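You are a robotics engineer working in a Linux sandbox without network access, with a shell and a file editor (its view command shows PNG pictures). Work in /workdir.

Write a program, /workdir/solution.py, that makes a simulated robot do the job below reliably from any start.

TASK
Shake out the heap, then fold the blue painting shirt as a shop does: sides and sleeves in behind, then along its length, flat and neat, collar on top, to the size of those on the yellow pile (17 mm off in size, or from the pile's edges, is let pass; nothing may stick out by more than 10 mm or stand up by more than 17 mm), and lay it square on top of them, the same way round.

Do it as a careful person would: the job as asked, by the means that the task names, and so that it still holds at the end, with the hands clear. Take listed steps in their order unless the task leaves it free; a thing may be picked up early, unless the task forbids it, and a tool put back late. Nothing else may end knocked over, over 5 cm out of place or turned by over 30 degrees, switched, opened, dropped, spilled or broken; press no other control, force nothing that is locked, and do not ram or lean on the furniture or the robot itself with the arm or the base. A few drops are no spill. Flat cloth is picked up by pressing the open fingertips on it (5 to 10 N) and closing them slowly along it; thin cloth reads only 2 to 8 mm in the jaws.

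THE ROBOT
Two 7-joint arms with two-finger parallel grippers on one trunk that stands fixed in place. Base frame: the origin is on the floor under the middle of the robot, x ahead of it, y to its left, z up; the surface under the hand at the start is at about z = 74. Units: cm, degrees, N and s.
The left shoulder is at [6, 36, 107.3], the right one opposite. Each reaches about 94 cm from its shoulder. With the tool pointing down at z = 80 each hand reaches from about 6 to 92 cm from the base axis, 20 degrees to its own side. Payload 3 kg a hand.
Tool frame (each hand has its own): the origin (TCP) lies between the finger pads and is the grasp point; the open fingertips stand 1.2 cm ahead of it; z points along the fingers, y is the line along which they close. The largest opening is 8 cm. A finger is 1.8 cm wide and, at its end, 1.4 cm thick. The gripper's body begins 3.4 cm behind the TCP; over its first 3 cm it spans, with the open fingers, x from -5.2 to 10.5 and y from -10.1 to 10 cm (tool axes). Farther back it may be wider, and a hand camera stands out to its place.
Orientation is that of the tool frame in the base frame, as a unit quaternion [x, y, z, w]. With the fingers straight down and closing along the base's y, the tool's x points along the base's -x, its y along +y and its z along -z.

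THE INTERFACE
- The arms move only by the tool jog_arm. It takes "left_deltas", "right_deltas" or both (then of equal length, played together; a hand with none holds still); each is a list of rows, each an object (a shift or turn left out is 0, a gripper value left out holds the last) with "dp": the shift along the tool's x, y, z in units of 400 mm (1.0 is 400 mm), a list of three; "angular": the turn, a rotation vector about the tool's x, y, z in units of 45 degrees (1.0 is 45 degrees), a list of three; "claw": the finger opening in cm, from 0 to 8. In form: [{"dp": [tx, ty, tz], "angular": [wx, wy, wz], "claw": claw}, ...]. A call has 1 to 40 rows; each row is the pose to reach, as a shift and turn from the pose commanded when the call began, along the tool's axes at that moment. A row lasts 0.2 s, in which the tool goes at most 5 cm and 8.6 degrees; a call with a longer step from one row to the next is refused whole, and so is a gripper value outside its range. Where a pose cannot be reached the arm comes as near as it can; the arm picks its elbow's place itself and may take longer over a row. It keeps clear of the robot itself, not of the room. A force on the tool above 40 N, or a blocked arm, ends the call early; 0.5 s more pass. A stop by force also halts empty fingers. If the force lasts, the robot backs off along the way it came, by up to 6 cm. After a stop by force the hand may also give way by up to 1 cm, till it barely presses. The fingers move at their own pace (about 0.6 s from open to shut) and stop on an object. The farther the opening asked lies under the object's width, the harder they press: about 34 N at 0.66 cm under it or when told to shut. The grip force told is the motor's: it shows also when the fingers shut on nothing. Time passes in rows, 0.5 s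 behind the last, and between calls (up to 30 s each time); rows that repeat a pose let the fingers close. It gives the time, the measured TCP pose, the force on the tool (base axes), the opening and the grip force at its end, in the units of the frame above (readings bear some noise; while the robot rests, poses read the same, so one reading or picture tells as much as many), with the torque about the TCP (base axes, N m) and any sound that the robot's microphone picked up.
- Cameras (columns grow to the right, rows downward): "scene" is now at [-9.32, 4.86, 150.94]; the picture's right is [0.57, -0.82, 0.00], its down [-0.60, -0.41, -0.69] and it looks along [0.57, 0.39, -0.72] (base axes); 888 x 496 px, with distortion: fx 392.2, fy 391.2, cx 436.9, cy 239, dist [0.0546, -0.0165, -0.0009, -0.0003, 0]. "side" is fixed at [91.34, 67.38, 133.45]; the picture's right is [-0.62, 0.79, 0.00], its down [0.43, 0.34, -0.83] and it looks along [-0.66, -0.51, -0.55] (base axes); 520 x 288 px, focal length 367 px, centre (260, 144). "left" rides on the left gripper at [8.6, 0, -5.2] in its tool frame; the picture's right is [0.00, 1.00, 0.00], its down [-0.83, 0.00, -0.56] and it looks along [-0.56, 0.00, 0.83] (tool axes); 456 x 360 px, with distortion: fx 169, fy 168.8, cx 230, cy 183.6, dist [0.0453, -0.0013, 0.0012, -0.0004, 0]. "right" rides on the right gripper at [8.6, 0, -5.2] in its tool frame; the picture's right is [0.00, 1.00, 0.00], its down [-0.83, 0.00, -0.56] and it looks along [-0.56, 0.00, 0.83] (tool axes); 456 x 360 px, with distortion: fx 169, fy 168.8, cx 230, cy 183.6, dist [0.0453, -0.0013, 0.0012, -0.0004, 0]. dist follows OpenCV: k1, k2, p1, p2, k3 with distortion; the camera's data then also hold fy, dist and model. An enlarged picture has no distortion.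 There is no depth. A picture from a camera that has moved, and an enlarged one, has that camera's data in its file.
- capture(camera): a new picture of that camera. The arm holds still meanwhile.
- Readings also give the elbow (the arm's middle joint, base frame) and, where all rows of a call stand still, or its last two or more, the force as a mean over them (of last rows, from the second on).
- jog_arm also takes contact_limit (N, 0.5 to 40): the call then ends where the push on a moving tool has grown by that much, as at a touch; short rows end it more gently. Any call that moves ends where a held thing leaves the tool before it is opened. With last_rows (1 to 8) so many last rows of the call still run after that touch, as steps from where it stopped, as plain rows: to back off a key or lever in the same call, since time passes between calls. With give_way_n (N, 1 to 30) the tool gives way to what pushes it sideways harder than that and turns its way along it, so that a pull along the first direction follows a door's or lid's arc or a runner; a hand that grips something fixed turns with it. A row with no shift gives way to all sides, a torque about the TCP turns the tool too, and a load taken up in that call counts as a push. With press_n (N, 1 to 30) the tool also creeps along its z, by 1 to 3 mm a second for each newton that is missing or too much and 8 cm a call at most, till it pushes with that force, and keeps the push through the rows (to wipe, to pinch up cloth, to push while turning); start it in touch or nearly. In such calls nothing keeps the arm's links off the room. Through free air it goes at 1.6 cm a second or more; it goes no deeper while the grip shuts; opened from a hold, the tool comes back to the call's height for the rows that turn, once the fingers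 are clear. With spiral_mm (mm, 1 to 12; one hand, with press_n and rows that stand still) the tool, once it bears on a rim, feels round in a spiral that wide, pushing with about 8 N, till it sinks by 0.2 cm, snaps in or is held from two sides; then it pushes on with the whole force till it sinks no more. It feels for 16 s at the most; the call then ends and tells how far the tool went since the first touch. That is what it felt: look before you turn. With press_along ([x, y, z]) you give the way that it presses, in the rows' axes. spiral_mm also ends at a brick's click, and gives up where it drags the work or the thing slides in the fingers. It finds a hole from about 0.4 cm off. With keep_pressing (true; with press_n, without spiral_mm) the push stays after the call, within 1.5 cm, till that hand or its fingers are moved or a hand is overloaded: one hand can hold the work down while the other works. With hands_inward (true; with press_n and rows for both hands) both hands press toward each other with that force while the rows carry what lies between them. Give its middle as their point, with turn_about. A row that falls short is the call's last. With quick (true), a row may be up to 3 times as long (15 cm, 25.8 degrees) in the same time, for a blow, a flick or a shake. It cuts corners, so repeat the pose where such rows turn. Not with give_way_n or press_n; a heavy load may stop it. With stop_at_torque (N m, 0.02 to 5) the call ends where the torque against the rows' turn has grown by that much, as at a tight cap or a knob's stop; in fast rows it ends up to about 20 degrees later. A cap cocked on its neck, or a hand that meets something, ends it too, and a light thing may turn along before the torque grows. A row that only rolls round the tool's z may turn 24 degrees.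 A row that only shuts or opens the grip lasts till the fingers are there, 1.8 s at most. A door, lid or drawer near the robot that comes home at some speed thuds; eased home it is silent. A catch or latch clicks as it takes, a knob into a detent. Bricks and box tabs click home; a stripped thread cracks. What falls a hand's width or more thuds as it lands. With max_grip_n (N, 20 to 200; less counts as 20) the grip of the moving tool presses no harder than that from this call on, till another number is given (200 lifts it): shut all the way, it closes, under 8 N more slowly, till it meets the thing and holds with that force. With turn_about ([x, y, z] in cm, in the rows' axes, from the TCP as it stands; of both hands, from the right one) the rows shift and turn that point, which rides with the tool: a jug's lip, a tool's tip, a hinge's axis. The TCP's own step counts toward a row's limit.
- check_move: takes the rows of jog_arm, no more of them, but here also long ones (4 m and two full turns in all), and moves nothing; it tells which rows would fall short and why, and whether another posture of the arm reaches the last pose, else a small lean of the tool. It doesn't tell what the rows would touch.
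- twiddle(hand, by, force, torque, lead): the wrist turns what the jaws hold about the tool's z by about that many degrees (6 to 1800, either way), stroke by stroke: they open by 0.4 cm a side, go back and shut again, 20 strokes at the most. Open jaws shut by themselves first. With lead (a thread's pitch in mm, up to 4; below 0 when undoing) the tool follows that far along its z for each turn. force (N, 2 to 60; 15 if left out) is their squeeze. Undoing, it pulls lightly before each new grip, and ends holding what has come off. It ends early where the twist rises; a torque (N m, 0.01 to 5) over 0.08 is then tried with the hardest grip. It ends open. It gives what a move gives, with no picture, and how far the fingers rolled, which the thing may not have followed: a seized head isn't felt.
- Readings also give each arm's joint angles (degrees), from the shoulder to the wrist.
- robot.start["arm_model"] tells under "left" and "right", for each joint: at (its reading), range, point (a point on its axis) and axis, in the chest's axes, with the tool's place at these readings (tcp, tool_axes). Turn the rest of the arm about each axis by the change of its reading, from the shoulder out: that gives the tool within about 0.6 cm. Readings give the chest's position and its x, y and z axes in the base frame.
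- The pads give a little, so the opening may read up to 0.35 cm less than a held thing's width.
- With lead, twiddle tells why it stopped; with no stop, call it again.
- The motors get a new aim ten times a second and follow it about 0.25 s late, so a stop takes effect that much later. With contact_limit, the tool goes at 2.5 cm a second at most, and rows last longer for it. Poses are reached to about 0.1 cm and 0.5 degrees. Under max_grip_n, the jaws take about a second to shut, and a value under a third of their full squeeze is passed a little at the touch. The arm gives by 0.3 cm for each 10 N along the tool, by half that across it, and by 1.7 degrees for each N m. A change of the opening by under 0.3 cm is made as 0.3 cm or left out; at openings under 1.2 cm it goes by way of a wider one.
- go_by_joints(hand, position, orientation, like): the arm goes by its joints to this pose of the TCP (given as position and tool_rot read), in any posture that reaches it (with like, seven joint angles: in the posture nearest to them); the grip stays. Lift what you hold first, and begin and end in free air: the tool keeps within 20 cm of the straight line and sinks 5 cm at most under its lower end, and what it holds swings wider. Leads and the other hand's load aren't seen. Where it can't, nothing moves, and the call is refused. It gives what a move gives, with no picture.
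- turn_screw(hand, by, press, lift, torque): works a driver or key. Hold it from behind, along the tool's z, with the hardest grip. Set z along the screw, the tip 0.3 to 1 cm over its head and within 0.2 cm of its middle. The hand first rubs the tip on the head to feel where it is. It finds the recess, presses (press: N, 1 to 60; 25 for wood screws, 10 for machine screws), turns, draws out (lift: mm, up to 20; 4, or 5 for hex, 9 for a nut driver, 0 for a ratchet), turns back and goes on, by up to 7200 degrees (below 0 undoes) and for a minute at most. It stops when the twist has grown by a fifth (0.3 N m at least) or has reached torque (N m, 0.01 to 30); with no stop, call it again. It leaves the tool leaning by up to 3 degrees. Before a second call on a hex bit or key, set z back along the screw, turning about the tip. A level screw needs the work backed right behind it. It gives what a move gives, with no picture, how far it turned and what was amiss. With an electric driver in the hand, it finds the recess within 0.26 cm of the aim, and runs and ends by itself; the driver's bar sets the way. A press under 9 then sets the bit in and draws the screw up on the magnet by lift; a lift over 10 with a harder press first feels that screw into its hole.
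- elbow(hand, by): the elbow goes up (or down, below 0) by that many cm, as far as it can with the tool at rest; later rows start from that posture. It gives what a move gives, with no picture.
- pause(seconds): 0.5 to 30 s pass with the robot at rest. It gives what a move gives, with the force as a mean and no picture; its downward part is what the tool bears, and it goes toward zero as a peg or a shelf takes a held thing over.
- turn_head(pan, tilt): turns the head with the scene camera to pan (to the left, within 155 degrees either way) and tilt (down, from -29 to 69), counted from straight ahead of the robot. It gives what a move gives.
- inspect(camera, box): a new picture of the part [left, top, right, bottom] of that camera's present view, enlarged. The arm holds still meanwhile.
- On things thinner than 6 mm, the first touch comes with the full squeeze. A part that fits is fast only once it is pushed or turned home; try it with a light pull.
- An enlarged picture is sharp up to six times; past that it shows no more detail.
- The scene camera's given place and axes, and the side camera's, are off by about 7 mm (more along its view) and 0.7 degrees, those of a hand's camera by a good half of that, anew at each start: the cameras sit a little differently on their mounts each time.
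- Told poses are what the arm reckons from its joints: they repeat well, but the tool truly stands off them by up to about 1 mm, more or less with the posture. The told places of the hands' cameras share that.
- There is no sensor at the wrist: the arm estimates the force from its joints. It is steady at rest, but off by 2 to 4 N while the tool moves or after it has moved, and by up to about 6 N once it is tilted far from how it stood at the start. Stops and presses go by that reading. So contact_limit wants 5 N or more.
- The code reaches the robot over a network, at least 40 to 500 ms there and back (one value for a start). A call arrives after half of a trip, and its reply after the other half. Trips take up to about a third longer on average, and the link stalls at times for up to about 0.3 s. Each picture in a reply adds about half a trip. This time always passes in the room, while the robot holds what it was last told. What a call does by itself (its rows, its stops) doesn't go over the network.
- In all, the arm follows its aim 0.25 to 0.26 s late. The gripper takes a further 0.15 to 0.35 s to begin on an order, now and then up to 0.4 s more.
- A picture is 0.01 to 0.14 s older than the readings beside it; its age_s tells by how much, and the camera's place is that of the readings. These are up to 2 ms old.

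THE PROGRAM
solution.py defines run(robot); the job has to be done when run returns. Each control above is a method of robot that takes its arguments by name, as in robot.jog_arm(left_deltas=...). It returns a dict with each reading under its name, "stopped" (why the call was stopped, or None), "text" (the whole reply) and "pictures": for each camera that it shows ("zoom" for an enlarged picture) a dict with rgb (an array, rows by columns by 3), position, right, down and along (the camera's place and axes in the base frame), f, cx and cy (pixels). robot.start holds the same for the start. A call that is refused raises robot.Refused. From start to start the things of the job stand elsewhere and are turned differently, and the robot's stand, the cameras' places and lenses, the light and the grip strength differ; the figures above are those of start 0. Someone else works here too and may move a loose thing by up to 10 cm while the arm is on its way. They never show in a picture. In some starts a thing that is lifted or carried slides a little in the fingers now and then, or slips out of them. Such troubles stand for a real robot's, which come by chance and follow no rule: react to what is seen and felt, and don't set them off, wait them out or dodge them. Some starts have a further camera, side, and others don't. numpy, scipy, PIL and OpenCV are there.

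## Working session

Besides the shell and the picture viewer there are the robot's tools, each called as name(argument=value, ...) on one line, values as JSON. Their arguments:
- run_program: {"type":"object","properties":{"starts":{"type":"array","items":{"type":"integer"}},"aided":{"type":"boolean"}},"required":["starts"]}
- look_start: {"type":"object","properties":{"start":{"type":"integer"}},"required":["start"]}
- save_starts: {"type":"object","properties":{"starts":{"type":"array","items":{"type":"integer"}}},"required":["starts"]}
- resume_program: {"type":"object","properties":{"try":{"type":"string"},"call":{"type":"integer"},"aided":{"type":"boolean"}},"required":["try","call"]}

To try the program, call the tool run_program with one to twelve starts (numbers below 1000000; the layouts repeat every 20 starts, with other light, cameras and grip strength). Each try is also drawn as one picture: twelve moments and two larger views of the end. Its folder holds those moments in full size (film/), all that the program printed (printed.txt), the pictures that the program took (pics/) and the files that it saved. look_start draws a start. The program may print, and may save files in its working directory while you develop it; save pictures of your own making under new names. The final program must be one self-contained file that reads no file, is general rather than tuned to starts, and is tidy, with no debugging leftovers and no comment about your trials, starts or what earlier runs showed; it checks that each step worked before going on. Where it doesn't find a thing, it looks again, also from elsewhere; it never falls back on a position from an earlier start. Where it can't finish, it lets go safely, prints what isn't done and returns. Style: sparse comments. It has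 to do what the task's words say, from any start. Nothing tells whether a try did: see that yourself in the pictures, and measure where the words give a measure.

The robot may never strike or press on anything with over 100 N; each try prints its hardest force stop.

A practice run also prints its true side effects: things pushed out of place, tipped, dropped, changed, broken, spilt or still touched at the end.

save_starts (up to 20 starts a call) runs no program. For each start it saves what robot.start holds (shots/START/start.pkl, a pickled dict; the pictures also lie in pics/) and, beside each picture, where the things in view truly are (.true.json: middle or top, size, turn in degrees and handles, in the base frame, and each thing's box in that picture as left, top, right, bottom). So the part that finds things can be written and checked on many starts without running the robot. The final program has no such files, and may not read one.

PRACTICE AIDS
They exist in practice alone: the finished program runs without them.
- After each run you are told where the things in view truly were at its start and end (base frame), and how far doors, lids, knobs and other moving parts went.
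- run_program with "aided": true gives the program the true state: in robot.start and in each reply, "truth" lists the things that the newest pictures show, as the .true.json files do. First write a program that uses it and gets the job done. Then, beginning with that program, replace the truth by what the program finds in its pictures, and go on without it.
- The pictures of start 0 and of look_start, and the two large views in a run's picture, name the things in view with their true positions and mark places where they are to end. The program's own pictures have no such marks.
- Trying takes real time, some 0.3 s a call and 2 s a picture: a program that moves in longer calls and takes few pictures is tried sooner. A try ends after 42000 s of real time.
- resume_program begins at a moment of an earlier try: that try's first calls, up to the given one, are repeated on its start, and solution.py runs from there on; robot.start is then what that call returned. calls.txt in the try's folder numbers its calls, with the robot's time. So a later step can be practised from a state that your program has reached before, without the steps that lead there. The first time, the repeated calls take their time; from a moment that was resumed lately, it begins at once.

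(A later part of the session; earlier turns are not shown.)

View /workdir/dev/v.jpg

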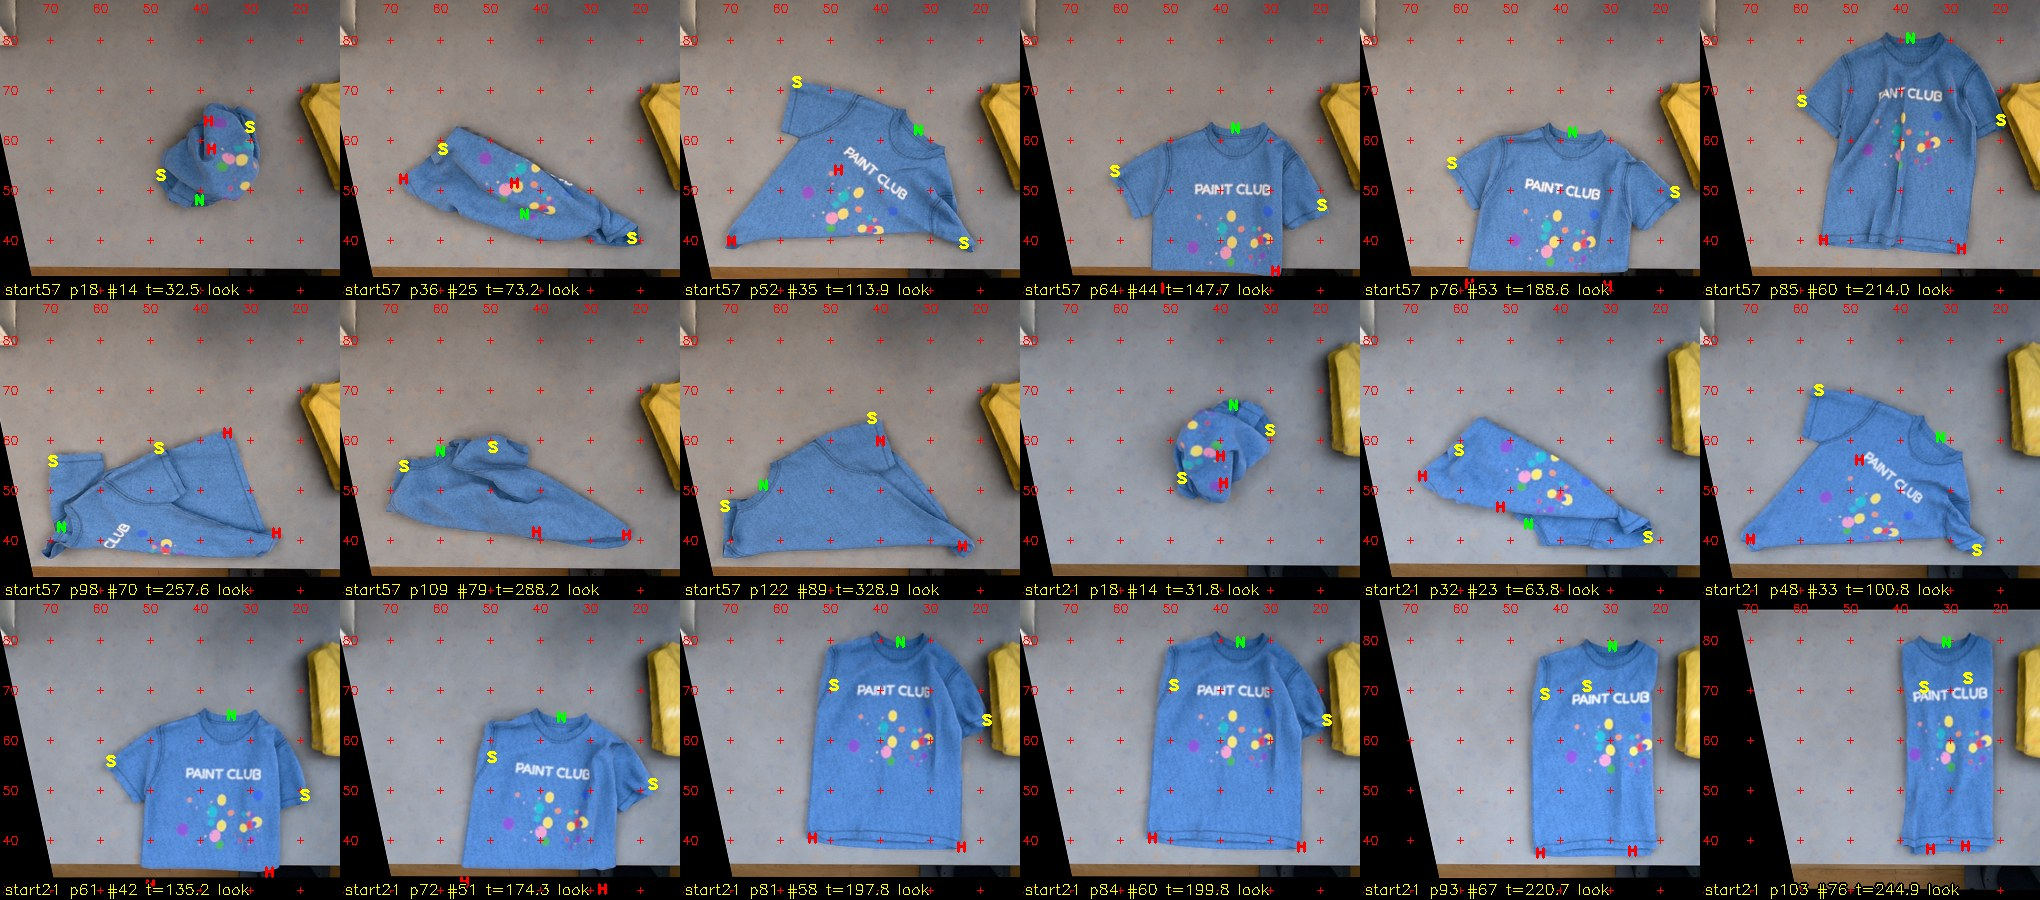

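```bash
cd /workdir/src; ls; wc -l a_head.py b_vision.py c_motion.py d_job.py; cat a_head.py; cat d_job.py
```

```text
a_head.py
b_vision.py
build.sh
c_motion.py
d_job.py
ed.py
faces.py
faces2.py
fin.py
keep.sh
lg.sh
mock2.py
mock3.py
pol.py
seq.py
t1.py
t10.py
t11.py
t2.py
t3.py
t4.py
t5.py
t6.py
t7.py
t8.py
t9.py
tc.py
tf.py
tr.py
tv.py
v.py
y_all.py
y_back.py
y_e.py
y_pat.py
y_pin.py
y_place.py
y_res.py
y_t.py
z.py
z_dev.py
   63 a_head.py
  230 b_vision.py
  179 c_motion.py
  580 d_job.py
 1052 total
"""Shakes out the blue shirt, folds it like the yellow ones and lays it on their pile.

Lengths are in cm and angles in degrees, in the base frame. A hand's pose is the array
[x, y, z, yaw, lean_x, lean_y, opening]: at yaw 0 the fingers close along y and the camera is
toward -x; the lean points where the fingers point, and its length is their tilt.
"""
from contextlib import suppress
from functools import cached_property
from itertools import product

import cv2
import numpy as np
from scipy import ndimage as ndi
from scipy.spatial.transform import Rotation

TABLE = 74.0
TIME_LIMIT = 1100
HANDS = ('left', 'right')
SHOULDER = {'left': np.array([6, 36, 107.3]), 'right': np.array([6, -36, 107.3])}
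DOWN = Rotation.from_quat([0, 1, 0, 0])
HAND_CAMERA = np.array([8.6, 0, -5.2])
HAND_HULL = np.array([[10.4, 2, -3.9], [10.4, -2, -3.9], [3, 10, -3.7], [3, -10, -3.7],
                      [-3, 10, -3.7], [-3, -10, -3.7], [-5.2, 0, -3.4]])
ELBOW_UP = [0, 0, 0, 120, 0, 60, 0]
PARK = np.array([60., -28, 100, 20, 0, 0, 8])
WORK_AREA = np.array([60., 42])
SPREAD = 2.2  # by this much the folded strip widens when it is lifted and laid again
CELL = 0.2
GRID = np.stack(np.meshgrid(np.arange(24, 104, CELL), np.arange(-24, 92, CELL), indexing='ij'), -1)


class Setback(Exception):
    """A step did not come out as planned."""


class Miss(Setback):
    """A pinch caught nothing."""


def unit(angle):
    return np.array([np.cos(np.radians(angle)), np.sin(np.radians(angle))])


def axes_of(angle):
    return np.array([unit(angle), unit(angle + 90)])


def heading(vector):
    return np.degrees(np.arctan2(vector[1], vector[0]))


def near(angle, middle, period=360):
    return (angle - middle + period / 2) % period - period / 2 + middle


def norm(vector):
    return np.linalg.norm(vector, axis=-1)


def peak(points, score):
    return points[np.argmax(score)]


# ---------------------------------------------------------------- the job

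class Job:
    def __init__(self, robot):
        self.robot = robot
        self.arms = Arms(robot)
        self.camera_error = np.zeros(2)
        self.front = self.pile = None
        self.setbacks = self.restarts = 0

    # ---- room around the hands

    def surface(self, point, margin=0.0):
        return self.pile.top if self.pile and self.pile.distance(point) < margin else TABLE

    def clearance(self, pose):
        return min(point[2] - self.surface(point, 0.3) for point in pose[:3] + attitude(pose).apply(HAND_HULL))

    def has_footing(self, pose):
        """Whether both fingers come down beside the pile, or both on it."""
        half = (pose[6] / 2 + 0.7) * unit(pose[3] + 90)
        gaps = [self.pile.distance(fingertips(pose) + side * half) for side in (-1, 1)]
        return min(gaps) > 1.3 or max(gaps) < 0

    def carry(self, hand, point, height, yaw, lean=(0, 0)):
        """A pose for the closed hand, leaning as far as reach needs and high enough to touch nothing."""
        for extra in range(0, 70, 3):
            pose = tips_at(point, height, yaw, lean + extra * unit(outward(hand, point)))
            if stretch(hand, pose) < 70.2:
                break
        return shifted(pose, up=max(0, 0.5 - self.clearance(pose)))

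    def grips(self, hand, point, yaw, opening, tilt=0, twists=(0, -15, 15, -30, 30)):
        """Poses that pinch at a point, best first; the hand tilts only about the line it closes along."""
        found = []
        for twist in twists:
            for limit, lean in product((70.7, 71.4), sorted(range(-34, 28), key=lambda lean: abs(lean - tilt))):
                pose = tips_at(point, self.surface(point) + 0.3, yaw + twist, lean * unit(yaw + twist), opening)
                if stretch(hand, pose) < limit and self.clearance(pose) > 0 and self.has_footing(pose):
                    found.append((abs(twist) + abs(lean - tilt) + 15 * limit, pose))
                    break
        return [pose for _, pose in sorted(found, key=lambda option: option[0])]

    def descend(self, plans, gap=0.7):
        """Brings the open hands down on the grips of the first plan that is in reach; returns its rest."""
        for grips, rest in plans:
            low = {hand: pose - np.r_[attitude(pose).apply([0, 0, gap]), 0, 0, 0, 0] for hand, pose in grips.items()}
            # The right hand gets under the left forearm before that comes down.
            high = {hand: shifted(pose, up=24 if hand == 'left' and len(low) > 1 else 7) for hand, pose in low.items()}
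            for hand, pose in high.items():
                while stretch(hand, pose) > 71:
                    pose[:2] -= unit(outward(hand, pose))
            if self.arms.reaches([high, low, grips, *rest]):
                self.arms.move(high, low)
                return rest
        raise Setback('the hands cannot reach the next grip')

    def withdraw(self):
        """Takes the empty hands up and out of each other's way."""
        left, right = (self.arms.pose[hand] for hand in HANDS)
        key = {'left': shifted(left, up=max(0, 96 - left[2]), opening=8)}
        if norm(right[:3] - PARK[:3]) > 3:
            key['right'] = shifted(right, (PARK[:2] - right[:2]) / 4, max(0, 88 - right[2]), 8)
        while stretch('left', key['left']) > 70.5:
            key['left'][:2] -= unit(outward('left', left))
        return key

    # ---- looking

    def look(self, point, height=48, yaw=0):
        """An enlarged picture by the left hand from above a point, with the right hand parked."""
        pose = np.r_[point, TABLE + height, yaw, -19 * unit(yaw), 8].astype(float)
        pose[:3] -= attitude(pose).apply(HAND_CAMERA)
        while stretch('left', pose) > 70:
            pose[:2] -= 0.5 * unit(outward('left', pose))
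        self.arms.move(self.withdraw(), {'left': pose, 'right': PARK}, exact=False)
        self.arms.settle('right', PARK)
        self.arms.settle('left', pose)
        return self.corrected(self.robot.inspect(camera='left', box=[88, 8, 372, 232])['pictures']['zoom'])

    def corrected(self, picture):
        shift = self.camera_error @ [picture['right'], picture['down']]
        return dict(picture, position=np.asarray(picture['position']) + shift)

    def survey(self):
        """Finds the table's edge, the offset of the hand camera and the pile."""
        self.robot.turn_head(pan=28, tilt=40)
        turned, straight = (self.look(WORK_AREA - (3, 0), yaw=yaw) for yaw in (-180, 0))
        heaps = [find_cloth(picture, 'blue', find_table_front(straight), TABLE + 2) for picture in (turned, straight)]
        if all(heaps) and norm(heaps[0].centre - heaps[1].centre) < 2.5:
            error = (heaps[0].centre - heaps[1].centre) / 2
            self.camera_error = np.linalg.solve(np.array([straight['right'], straight['down']])[:, :2].T, error)
        self.front = find_table_front(self.corrected(straight))
        self.see_pile()

    def see_pile(self):
        top = self.pile.top if self.pile else TABLE + 4
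        centre = self.pile.centre if self.pile else None
        for _ in range(3):
            if centre is None:
                centre = self.search('yellow', top)
            picture = self.look(centre, 36)
            shape = find_cloth(picture, 'yellow', self.front, top - 2)
            centre = shape and shape.centre
            if shape and not shape.cut_off:
                top = self.pile.top if self.pile else self.feel_height(centre)
                self.pile = Pile(find_cloth(picture, 'yellow', self.front, top - 2) or shape, top)
                return
        raise Setback('the yellow pile is not in view')

    def feel_height(self, point):
        above = shifted(self.carry('left', point, TABLE + 10, 0), opening=3)
        self.arms.move({'left': above})
        with suppress(Setback):
            self.arms.jog({'left': [shifted(above, up=-down) for down in np.arange(0.3, 9.5, 0.3)]}, contact_limit=7)
        return TABLE + 10 - (above[2] - self.arms.pose['left'][2])

    def search(self, colour, height=TABLE + 0.3):
        """The rough place of a cloth from wide pictures, taken from elsewhere if need be."""
        for point in (None, WORK_AREA - (0, 25), WORK_AREA + (5, 20)):
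            if point is not None:
                self.look(point)
            for camera in ('left', 'scene'):
                shape = find_cloth(self.robot.capture(camera=camera)['pictures'][camera], colour, self.front, height)
                if shape:
                    return (shape.points.min(0) + shape.points.max(0)) / 2
        raise Setback(f'the {colour} cloth is not in view')

    def see_shirt(self, point=WORK_AREA):
        for _ in range(3):
            picture = self.look(point)
            shirt = find_cloth(picture, 'blue', self.front)
            if shirt and not shirt.cut_off:
                break
            point = self.search('blue')
        if not shirt:
            raise Setback('the blue shirt is not in view')
        if self.pile_moved(picture):
            with suppress(Setback):
                self.see_pile()
        return shirt

    def pile_moved(self, picture):
        yellow = find_cloth(picture, 'yellow', self.front, self.pile.top - 2)
        return yellow and max(map(self.pile.distance, yellow.outline)) > 4

    # ---- shaking out

    def tip_grips(self, hand, shirt, tip, period=180):
        """Grips across a tip of the cloth; after a setback they lie deeper and are turned."""
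        inward = heading(shirt.points[norm(shirt.points - tip) < 5].mean(0) - tip)
        point = tip + (1.5 + 0.7 * min(self.setbacks, 3)) * unit(inward)
        yaw = near(inward - 90 + 35 * (self.setbacks % 2), easy_yaw(hand, point), period)
        # Close to the shoulder an upright hand would be in line with the forearm.
        tilt = np.clip(2.5 * (43 - norm(point - SHOULDER[hand][:2])), 0, 22)
        tilt *= -np.sign(unit(yaw) @ unit(outward(hand, point)))
        return self.grips(hand, point, yaw, 3.5, tilt, (0, -25, 25, -50, 50, -80, 80))

    def near_spot(self, inset, gap):
        """A place by the table's edge, as near to the right arm as the pile allows."""
        spot = np.array([self.front + inset, 23])
        while min(self.pile.distance(spot + (along, 0)) for along in (0, 6, 12)) < gap:
            spot[1] += 0.5
        return spot

    def trail(self, shirt, tip):
        """Shakes the shirt by one tip and drags it out, with that tip ending near the right arm."""
        grips = [grip for period in (360, 180) for grip in self.tip_grips('left', shirt, tip, period)[:4]]
        self.descend((({'left': grip}, []) for grip in grips), gap=1.6)
        self.arms.pinch(['left'], 9, wait=6)
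        start, end = np.array([self.front + 23, 72]), self.near_spot(7, 7)
        self.arms.move({'left': shifted(self.arms.pose['left'], up=20)}, {'left': tips_at(start, TABLE + 56, 0)},
                       holding=['left'])
        self.arms.shake(['left'], 12, 3)
        self.arms.move(*({'left': tips_at(start + (end - start) * part, TABLE + height, 0, (-lean, 0)), 'step': 4}
                         for part, height, lean in ((0.03, 50, 0), (0.5, 23, 5), (1, 2, 16))), holding=['left'])
        self.arms.release(['left'])

    def spread(self, shirt, *ends):
        """Shakes the shirt by two ends, pulled straight, and drags it down; returns where the ends lie."""
        def hold(point, height, way, slack=0):
            return {'right': self.carry('right', point, TABLE + height, 55, 12 * unit(55)),
                    'left': self.carry('left', point + (span - slack) * unit(way), TABLE + height, 0), 'step': 4.4}

        rights, lefts = (self.tip_grips(hand, shirt, end) for hand, end in zip(('right', 'left'), ends))
        self.descend(({'right': right, 'left': left}, []) for right, left in product(rights[:3], lefts[:2]))
        self.arms.pinch(HANDS, 9)
        span = norm(fingertips(self.arms.pose['left']) - fingertips(self.arms.pose['right']))
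        way, end = heading(ends[1] - ends[0]), self.near_spot(5.5, 4)
        self.arms.move(hold(ends[0] + (0, 2), 13, way), hold(end + (20, -4), 43, 80), holding=HANDS)
        span = self.arms.pull_taut(50)
        self.arms.shake(HANDS, 12, 2)
        # The long drag unrolls edges that have curled under.
        self.arms.move(hold(end + (35, -8), 33, 78), hold(end + (30, -7), 17, 79), hold(end + (14, -2), 7, 84, 0.5),
                       hold(end + (3, 0), 2.5, 89, 1), hold(end, 2, 90, 2.5), holding=HANDS)
        self.arms.release(HANDS)
        return end, end + (0, span)

    def next_tips(self, shirt, collar, laid):
        """One tip to trail the shirt by, or two to spread it by.

        The aim is the wearer's left sleeve in the right hand and the opposite hem corner in the left:
        laid down from there, the collar lies face up and in reach of both hands.
        """
        gaps = np.array([self.pile.distance(point) for point in shirt.outline])
        free = (shirt.outline[:, 0] > self.front + 0.8) & ((gaps > 3) | (gaps < -1.5))
        if self.setbacks > 1 or not free.any():
            inside = shirt.points[norm(shirt.points - shirt.centre) < 3 * (self.setbacks + 1)]
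            return [peak(inside, inside @ unit(137 * self.setbacks)) if len(inside) else shirt.points[0]]
        points = shirt.outline[free]
        in_reach = norm(points - SHOULDER['right'][:2]) < 82
        if collar:
            up, across = collar.local(shirt.outline).T
            sleeve = peak(shirt.outline, across * (-1 if collar.face_up else 1) - np.abs(up + 10))
            if 19 < norm(sleeve - collar.middle) < 32:
                index = np.argmin(norm(points - sleeve))
                sleeve = points[index]
                corner = peak(points, norm(points - sleeve) * (norm(points - collar.middle) > 32))
                wide = in_reach[index] and corner[1] > sleeve[1] + 25 and norm(corner - sleeve) > 38
                return [sleeve, corner] if wide else [sleeve]
        if laid:
            right = peak(points, -norm(points - laid[0] + (0, 6)))
            corner, other = (peak(points, points @ unit(way)) for way in (40, -40))
            by_sleeves = abs(norm(corner - other) - 30) < 3.5 and abs(heading(corner - other) - 90) < 18
            if not by_sleeves or other[0] < laid[0][0] + 14 or laid[2] > 1:
                return [peak(points, points[:, 0] - 0.6 * shirt.bulk(points))]
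            return [peak(points, -norm(points - laid[1] - (0, 6)))] if shirt.face_up() else [right, corner]
        apart = norm(points[:, None] - points) * in_reach[:, None] * (points[:, None, 1] < points[:, 1] - 15)
        if apart.max() > 33:
< truncated lines 340-415 >
...         most = 9 if lays else 4.3
            try:
                if lays < (2 if smooth else 4) and self.setbacks < 2 and self.shoulder_plans(collar, most):
                    self.lay_by_shoulders(collar, most, far=flat)
                    laid, lays = None, lays + 1
                elif smooth and collar.middle[0] < self.front + 50 and self.setbacks < 4:
                    self.tug(collar)
                    tugged = True
                else:
                    self.restarts += lays > 0
                    tips, lays, tugged = self.next_tips(shirt, collar, laid), 0, False
                    if len(tips) == 2:
                        laid = *self.spread(shirt, *tips), laid[2] + 1 if laid else 1
                    else:
                        laid = self.trail(shirt, *tips)
                self.setbacks = 0
            except Setback as setback:
                self.recover(setback)
        raise Setback('the shirt could not be laid out')

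    def tug(self, collar):
        """Draws the shirt by its neck until the hem is on the table."""
        point = collar.back - 1.5 * unit(collar.facing)
        distance = max(self.front + 2 * self.pile.length + 1.5 - collar.middle[0], 4)
        self.descend(({'left': grip}, []) for grip in self.grips('left', point, -90, 4))
        self.arms.pinch(['left'], 9)
        self.arms.move(*(dict(left=self.carry('left', point + (distance * part, 0), TABLE + height, -90), step=2.5)
                         for part, height in ((0.2, 1.5), (0.8, 1.5), (1, 0.7))), holding=['left'])
        self.arms.release(['left'], rise=6)

    # ---- folding

    def fold_behind(self, shirt, line, twin, side, heights, swings, goal=None):
        """Lifts the shirt along a line from hem to shoulder and lays it again with the outer part under it.

        The line is pulled to the length of its twin on the other side, which draws a pleat out of it.
        """
        way = heading(line[1] - line[0])
        along, inward = unit(way), unit(way - 90 * side)
        hem, shoulder = (shirt.rim(np.mean(line, axis=0), sign * along) - 1.5 * sign * along for sign in (-1, 1))
        length = norm(shoulder - hem)
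        pleat = np.clip(norm(shirt.rim(twin, along) - shirt.rim(twin, -along)) - 3.5 - length, 0, 4)
        end, end_way = goal or (hem - 0.8 * inward, way)
        back, heights, swings = unit(end_way - 90 * side), np.array(heights), np.array(swings)

        def hold(point, way, lifts, swings, tension, twist, lean, roll=0):
            span = length + pleat + tension
            right = point + (2.2 + swings[0]) * back
            left = point + span * unit(way) + (1.7 + swings[1]) * back
            left += (right - left) * (1 - span / np.hypot(norm(left - right), lifts[1] - lifts[0]))
            return {'right': self.carry('right', right, TABLE + lifts[0], way + twist,
                                        lean * unit(way + twist) + roll * back),
                    'left': self.carry('left', left, TABLE + lifts[1], way)}

        def plans():
            rights = self.grips('right', hem, way, 5, 8, (0, 15, 30))[:3]
            lefts = self.grips('left', shoulder, way, 4, 0, (0, -15))[:1]
            for right, left, roll in product(rights, lefts, (15, 15 - 30 * side)):
                hand = right[3] - way, norm(right[4:6])
                yield {'right': right, 'left': left}, [
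                    hold(hem, way, (3, 3), (0.5, 0.5), 0.4 - pleat, *hand),
                    hold((hem + end) / 2, (way + end_way) / 2, 0.75 * heights, swings / 2, 0.9, *hand),
                    hold(end, end_way, heights, swings, 1.1, *hand, roll),
                    dict(hold(end, end_way, (4, 5), (6, 7), 1.1, *hand, roll), step=3),
                    dict(hold(end, end_way, (1.3, 1.4), (0.3, 0.3), 1.1, *hand), step=2),
                    hold(end, end_way, (1.2, 1.3), (0, 0), 0.2, *hand)]

        rest = self.descend(plans())
        self.arms.pinch(HANDS, 10, creep=inward)
        self.arms.move(*rest, holding=HANDS)
        self.arms.release(HANDS, -2.7 * back, 3.5)

    def strip_site(self):
        """Hem corner and direction for the first folded edge: clear of the pile, and near the right arm."""
        pile, sites = self.pile, []
        for way, y in product(range(0, 16, 2), np.arange(20, 32, 0.25)):
            along, across = unit(way), unit(way + 90)
            corner = np.array([self.front + 2.2 + pile.width * along[1], y])
            if min(pile.distance(corner + a * along) - 1.8 * (16 < a < 26) for a in range(0, 46, 2)) > 1.3:
                hem, middle = (norm(corner + a * along + b * across - SHOULDER['right'][:2])
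                               for a, b in ((2, pile.width - 1.5), (pile.length - 2, 2)))
                sites.append((max(hem - 3, middle), way, corner))
        if not sites:
            raise Setback('there is no room beside the pile')
        _, way, corner = min(sites, key=lambda site: site[0])
        return corner, way

    def fold_first_side(self):
        """Folds the right side behind; returns the hem corner and direction of the folded edge."""
        shirt = self.see_shirt(WORK_AREA - (0, 4))
        collar = find_collar(shirt, 20)
        if not collar:
            raise Setback('the collar does not lie flat')
        width = self.pile.width - SPREAD
        way = heading(collar.middle - shirt.centre)
        corners = [shirt.farthest(unit(way + turn)) for turn in (135, -135)]
        hem = np.mean(corners, axis=0)
        if norm(corners[0] - corners[1]) < 1.4 * self.pile.width or norm(collar.middle - hem) < 1.75 * self.pile.length:
            raise Setback('the hem does not lie flat')
        aside = (width / 2 - 0.3) * unit(heading(collar.middle - hem) - 90)
        corner, site = self.strip_site()
        self.fold_behind(shirt, [hem + aside, collar.middle + aside], (hem + collar.middle) / 2 - aside, -1,
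                         (14, 23), (18, 25), (corner + 1.5 * unit(site), site))
        return corner, site

    def fold_second_side(self, corner, site):
        """Folds the left side behind; returns the middle and direction of the strip."""
        shirt = self.see_shirt(corner + 23 * unit(site) + 12 * unit(site + 90))
        width = self.pile.width - SPREAD
        point, facing = shirt.side(site - 90)
        along, across = unit(facing + 90), -unit(facing)
        if np.percentile((shirt.points - point) @ across, 0.2) < -1:
            raise Setback('the first side is not folded in')
        point = point + along * ((shirt.centre - point) @ along)
        line = [point - 20 * along + (width + 0.2) * across, point + 20 * along + (width - 0.2) * across]
        self.fold_behind(shirt, line, point + 1.5 * across, 1, (13, 18), (13, 15))
        return point + width / 2 * across, facing + 90

    def measure_strip(self, middle, way):
        """The middle of the line for the last fold, the strip's direction and width there, and its bend."""
        shirt = self.see_shirt(middle)
        (a, facing_a), (b, facing_b) = shirt.side(way - 90), shirt.side(way + 90)
        way = (facing_a + facing_b) / 2
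        along, across = unit(way), unit(way + 90)
        local = (shirt.outline - (a + b) / 2) @ axes_of(way).T
        if not -3.3 < np.ptp(local[:, 1]) - self.pile.width < 0.8:
            raise Setback('the sides are not folded to the size of the pile')
        middle = (a + b) / 2 + (local[:, 0].max() - self.pile.length - 0.6) * along
        a, b = shirt.rim(middle, -across), shirt.rim(middle, across)
        middle = (a + b) / 2
        top = shirt.points[(shirt.points - middle) @ along > self.pile.length / 2]
        return middle, way, norm(b - a), np.clip(heading(top.mean(0) - middle) - way, -4, 4)

    def lay_on_pile(self, middle, way):
        """Lifts the strip by its middle and lays it on the pile with the lower half under the collar's half."""
        self.see_pile()
        middle, way, width, bend = self.measure_strip(middle, way)
        pile, reach = self.pile, width / 2 - 4.2
        fold, facing = pile.at(-pile.length / 2, 0), pile.facing - bend
        ahead = unit(facing)

        def hold(point, height, way, right, twist, lean, apart):
            across = unit(way + 90)
            return {'right': self.carry('right', point - (right + 0.2) * across, height, way + 90 + twist,
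                                        apart[0] * across + lean * unit(way)),
                    'left': self.carry('left', point + (reach + 0.2) * across, height, way - 90,
                                       -apart[1] * across + lean * unit(way))}

        def plans():
            rights = [(offset, grip) for offset in reach + np.arange(3) for grip in self.grips(
                'right', middle - offset * unit(way + 90), way + 90, 7.2, 15, (0, -10, -20, -35, 15))[:2]]
            for (offset, right), (lean, last) in product(rights, ((25, 35), (25, 22), (15, 10))):
                twist, tilt = right[3] - way - 90, norm(right[4:6])
                apart = (tilt, np.clip(34 - tilt, 8, 24))
                rest = [hold(middle, TABLE + 5, way, offset, twist, 0, apart),
                        hold(middle, pile.top + 25, way, offset, twist, lean / 2, (17, 17))]
                for place, height, tip, step in ((pile.length, 25, lean, 4), (pile.length + 1.3, 21, lean, 3),
                                                 (pile.length / 2 - 3, 6.5, lean, 3), (3, 1.1, last, 2)):
                    key = hold(fold + place * ahead, pile.top + height, facing, offset, twist / 2, tip, (17, 17))
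                    rest.append(dict(key, step=step))
                for left in self.grips('left', middle + reach * unit(way + 90), way - 90, 7.2, apart[1])[:1]:
                    yield {'right': right, 'left': left}, rest

        rest = self.descend(plans())
        self.arms.pinch(HANDS, 10)
        self.arms.move(*rest[:3], holding=HANDS)
        self.arms.move(*rest[3:], holding=HANDS)
        held = dict(self.arms.pose)
        self.arms.move(*({hand: shifted(held[hand], -back * ahead, up, 3) for hand in HANDS}
                         for back, up in ((0, 0.5), (1.5, 1), (3, 2), (4, 9))))

    def pat(self):
        """Presses the ridges of the folded shirt down, from the collar's end to the fold."""
        keys = []
        for place in ((6, 5.3), (2, 5.3), (-2, 5.3), (-8, 5.3), (-8, -5.3), (-2, -5.3), (2, -5.3), (6, -5.3)):
            pose = self.carry('left', self.pile.at(*place), self.pile.top + 0.9, self.pile.facing)
            keys += [{'left': shifted(pose, up=up, opening=3)} for up in (4, 0, 0, 4)]
        self.arms.move({'left': shifted(keys[0]['left'], up=5)}, *keys)

    def nudge(self, place, side):
        """Pushes a side of the folded shirt in where it hangs over the pile."""
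        pile, keys = self.pile, []
        for out, up, step in ((4.5, 6, 4.6), (4.5, -0.5, 4), (1.3, -0.5, 1), (1, 0.3, 0.5),
                              (0, 0.3, 0.6), (0, 0.3, 1), (2, 0.5, 2), (3, 6, 4)):
            pose = self.carry('left', pile.at(place, side * (pile.width / 2 + out)), pile.top + up, pile.facing - 90)
            keys.append({'left': shifted(pose, opening=3), 'step': step})
        self.arms.move(*keys)

    def see_result(self):
        """The outline of the folded shirt along and across the pile, and how far it lies beyond each edge."""
        pile = self.pile
        picture = self.look(pile.centre, 36)
        shirt = find_cloth(picture, 'blue', self.front, pile.top + 1.5)
        if not shirt or self.pile_moved(picture):
            raise Setback('the shirt is not on the pile')
        outline = (shirt.outline - pile.centre) @ axes_of(pile.facing).T
        return outline, np.r_[outline.max(0), -outline.min(0)] - np.tile([pile.length, pile.width], 2) / 2

    def square_up(self):
        """Pushes in what hangs over, pats the shirt flat and checks its edges against the pile's."""
        for attempt in range(3):
            outline, beyond = self.see_result()
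            sides = [side for side, over in ((1, beyond[1]), (-1, beyond[3])) if 0.8 < over < 3.2]
            if attempt == 2 or attempt and not sides:
                break
            for side in sides:
                bulge = outline[side * outline[:, 1] > np.max(side * outline[:, 1]) - 0.5]
                self.nudge(np.clip(np.median(bulge[:, 0]), -8, 8), side)
            self.pat()
        if np.abs(beyond).max() > 1.7 or np.abs(beyond[:2] + beyond[2:] - 0.4).max() > 2:
            raise Setback('the folded shirt does not match the pile')

    # ---- the whole

    def put_down(self, held):
        """Lowers what the hands hold on the free part of the table."""
        pose = dict(self.arms.pose)
        way = np.array([52, 27 if 'right' in held else 45]) - pose[held[-1]][:2]
        aside = {'left': np.array([55., 66, 105, 0, 0, 0, 8]), 'right': PARK}
        free = {hand: key for hand, key in self.withdraw().items() if hand not in held}
        raised = {hand: shifted(pose[hand], up=3) for hand in held}
        self.arms.move({**free, **raised}, {**aside, **raised},
                       *({hand: self.carry(hand, pose[hand][:2] + way * part, TABLE + height, pose[hand][3])
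                          for hand in held} for part, height in ((0.4, 48), (1, 44), (1, 8))), exact=False)

    def let_go(self):
        held = [hand for hand in HANDS if self.arms.holds(hand)]
        if any(self.arms.pose[hand][2] > self.surface(self.arms.pose[hand]) + 6 for hand in held):
            with suppress(Setback):
                self.put_down(held)
        low = [hand for hand, pose in self.arms.pose.items() if pose[6] == 0 or pose[2] < self.surface(pose, 5) + 6]
        with suppress(Setback):
            self.arms.release(low)

    def in_time(self):
        return self.arms.state['time_s'] < TIME_LIMIT and self.setbacks < 12

    def recover(self, setback):
        print(f'Trying again, as {setback}.')
        self.setbacks += 1
        self.let_go()

    def insist(self, step, *arguments):
        """Takes a step anew if its pinch misses."""
        for _ in range(2):
            try:
                return step(*arguments)
            except Miss as miss:
                self.recover(miss)
        return step(*arguments)

    def work(self):
        while True:
            try:
                self.lay_out()
                edge = self.insist(self.fold_first_side)
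                strip = self.insist(self.fold_second_side, *edge)
                self.insist(self.lay_on_pile, *strip)
                return self.square_up()
            except Setback as setback:
                if not self.in_time():
                    raise
                self.recover(setback)


def run(robot):
    job = Job(robot)
    try:
        job.survey()
        job.work()
        print('The folded shirt lies on the pile.')
    except (Setback, robot.Refused) as trouble:
        print(f'Not done: {trouble}.')
        job.let_go()
        with suppress(Setback):
            job.arms.move(job.withdraw())
```

```bash
cd /workdir/src; sed -n 255,345p d_job.py
```

```text
        """Where the collar is to lie: as far as the right hand gets, or where it can take its shoulder again."""
        spot = np.array([self.front + 36, np.clip(self.pile.hull[:, 0, 1].max() + 4, 22, 28)])
        while spot[0] > self.front + 21 and (norm(spot - SHOULDER['right'][:2]) > (85.7 if far else 81)
                                             or not (far or self.grips('right', spot + (1.5, 1.5), 88, 4, 6))):
            spot[0] -= 0.25
        return spot + (5, 12)

    def lay_by_shoulders(self, collar, most, far):
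        """Shakes the shirt by its shoulders and draws it out over the table's edge."""
        right, left, span = collar.holds(most)
        rest = self.descend(self.shoulder_plans(collar, most))
        self.arms.pinch(HANDS, 9)
        self.arms.move(*rest, holding=HANDS)
        self.arms.shake(HANDS, 10, 2)
        end = self.collar_site(far) + collar.local(right)
        start = np.array([self.front - 5.5, end[1] + 2.5])
        way = 87 + np.clip(heading(collar.local(left) - collar.local(right)) - 90, -5, 5)
        course = ((start, 45), (start, 31), (start + (end - start) * 0.65, 9), (end, 1.8))
        self.arms.move(*(dict(self.shoulder_hold(span, point, height, way, 12), step=4) for point, height in course),
                       holding=HANDS)
        self.arms.release(HANDS, rise=5)

    def lies_flat(self, shirt, collar):
        """Whether the shirt lies face up at its full width, with both sleeves out and its collar ahead."""
        if not collar or abs(near(collar.facing, 0)) > 30 or not shirt.face_up():
            return False
        up, across = ((shirt.outline - collar.middle) @ axes_of(heading(collar.middle - shirt.centre)).T).T
        waist = min(25, collar.middle[0] - self.front - 2)
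        body, sleeves = across[np.abs(up + waist) < 1], across[up > -20]
        return len(body) > 1 and 28.5 < np.ptp(body) < 35 and min(sleeves.max(), -sleeves.min()) > 15

    def is_smooth(self, shirt, collar):
        """Whether few creases cross the part that will show; each new beginning lets more of them pass."""
        creases = shirt.creases()
        local = collar.local(creases[creases[:, 0] > self.front + 1])
        return ((np.abs(local[:, 1]) < 12.5) & (norm(local) > 8.5)).sum() * CELL ** 2 < 32 + 12 * self.restarts

    def lay_out(self):
        """Works from any state to a shirt that lies flat, with all of it on the table."""
        laid, lays, tugged = None, 0, False
        while self.in_time():
            shirt = self.see_shirt(WORK_AREA - (0, 4 * bool(lays)))
            collar = find_collar(shirt, 16 if lays else 7)
            if collar and lays and shirt.face_up():
                collar.face_up = True
            flat = lays > 0 and self.lies_flat(shirt, collar)
            if flat and shirt.points[:, 0].min() > self.front + 1:
                return
            smooth = flat and (tugged or self.is_smooth(shirt, collar))
            # At first the right shoulder lies in pleats, and is clear only next to the collar.
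            most = 9 if lays else 4.3
            try:
                if lays < (2 if smooth else 4) and self.setbacks < 2 and self.shoulder_plans(collar, most):
                    self.lay_by_shoulders(collar, most, far=flat)
                    laid, lays = None, lays + 1
                elif smooth and collar.middle[0] < self.front + 50 and self.setbacks < 4:
                    self.tug(collar)
                    tugged = True
                else:
                    self.restarts += lays > 0
                    tips, lays, tugged = self.next_tips(shirt, collar, laid), 0, False
                    if len(tips) == 2:
                        laid = *self.spread(shirt, *tips), laid[2] + 1 if laid else 1
                    else:
                        laid = self.trail(shirt, *tips)
                self.setbacks = 0
            except Setback as setback:
                self.recover(setback)
        raise Setback('the shirt could not be laid out')

    def tug(self, collar):
        """Draws the shirt by its neck until the hem is on the table."""
        point = collar.back - 1.5 * unit(collar.facing)
        distance = max(self.front + 2 * self.pile.length + 1.5 - collar.middle[0], 4)
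        self.descend(({'left': grip}, []) for grip in self.grips('left', point, -90, 4))
        self.arms.pinch(['left'], 9)
        self.arms.move(*(dict(left=self.carry('left', point + (distance * part, 0), TABLE + height, -90), step=2.5)
                         for part, height in ((0.2, 1.5), (0.8, 1.5), (1, 0.7))), holding=['left'])
        self.arms.release(['left'], rise=6)

    # ---- folding

    def fold_behind(self, shirt, line, twin, side, heights, swings, goal=None):
        """Lifts the shirt along a line from hem to shoulder and lays it again with the outer part under it.

        The line is pulled to the length of its twin on the other side, which draws a pleat out of it.
        """
        way = heading(line[1] - line[0])
        along, inward = unit(way), unit(way - 90 * side)
        hem, shoulder = (shirt.rim(np.mean(line, axis=0), sign * along) - 1.5 * sign * along for sign in (-1, 1))
        length = norm(shoulder - hem)
```

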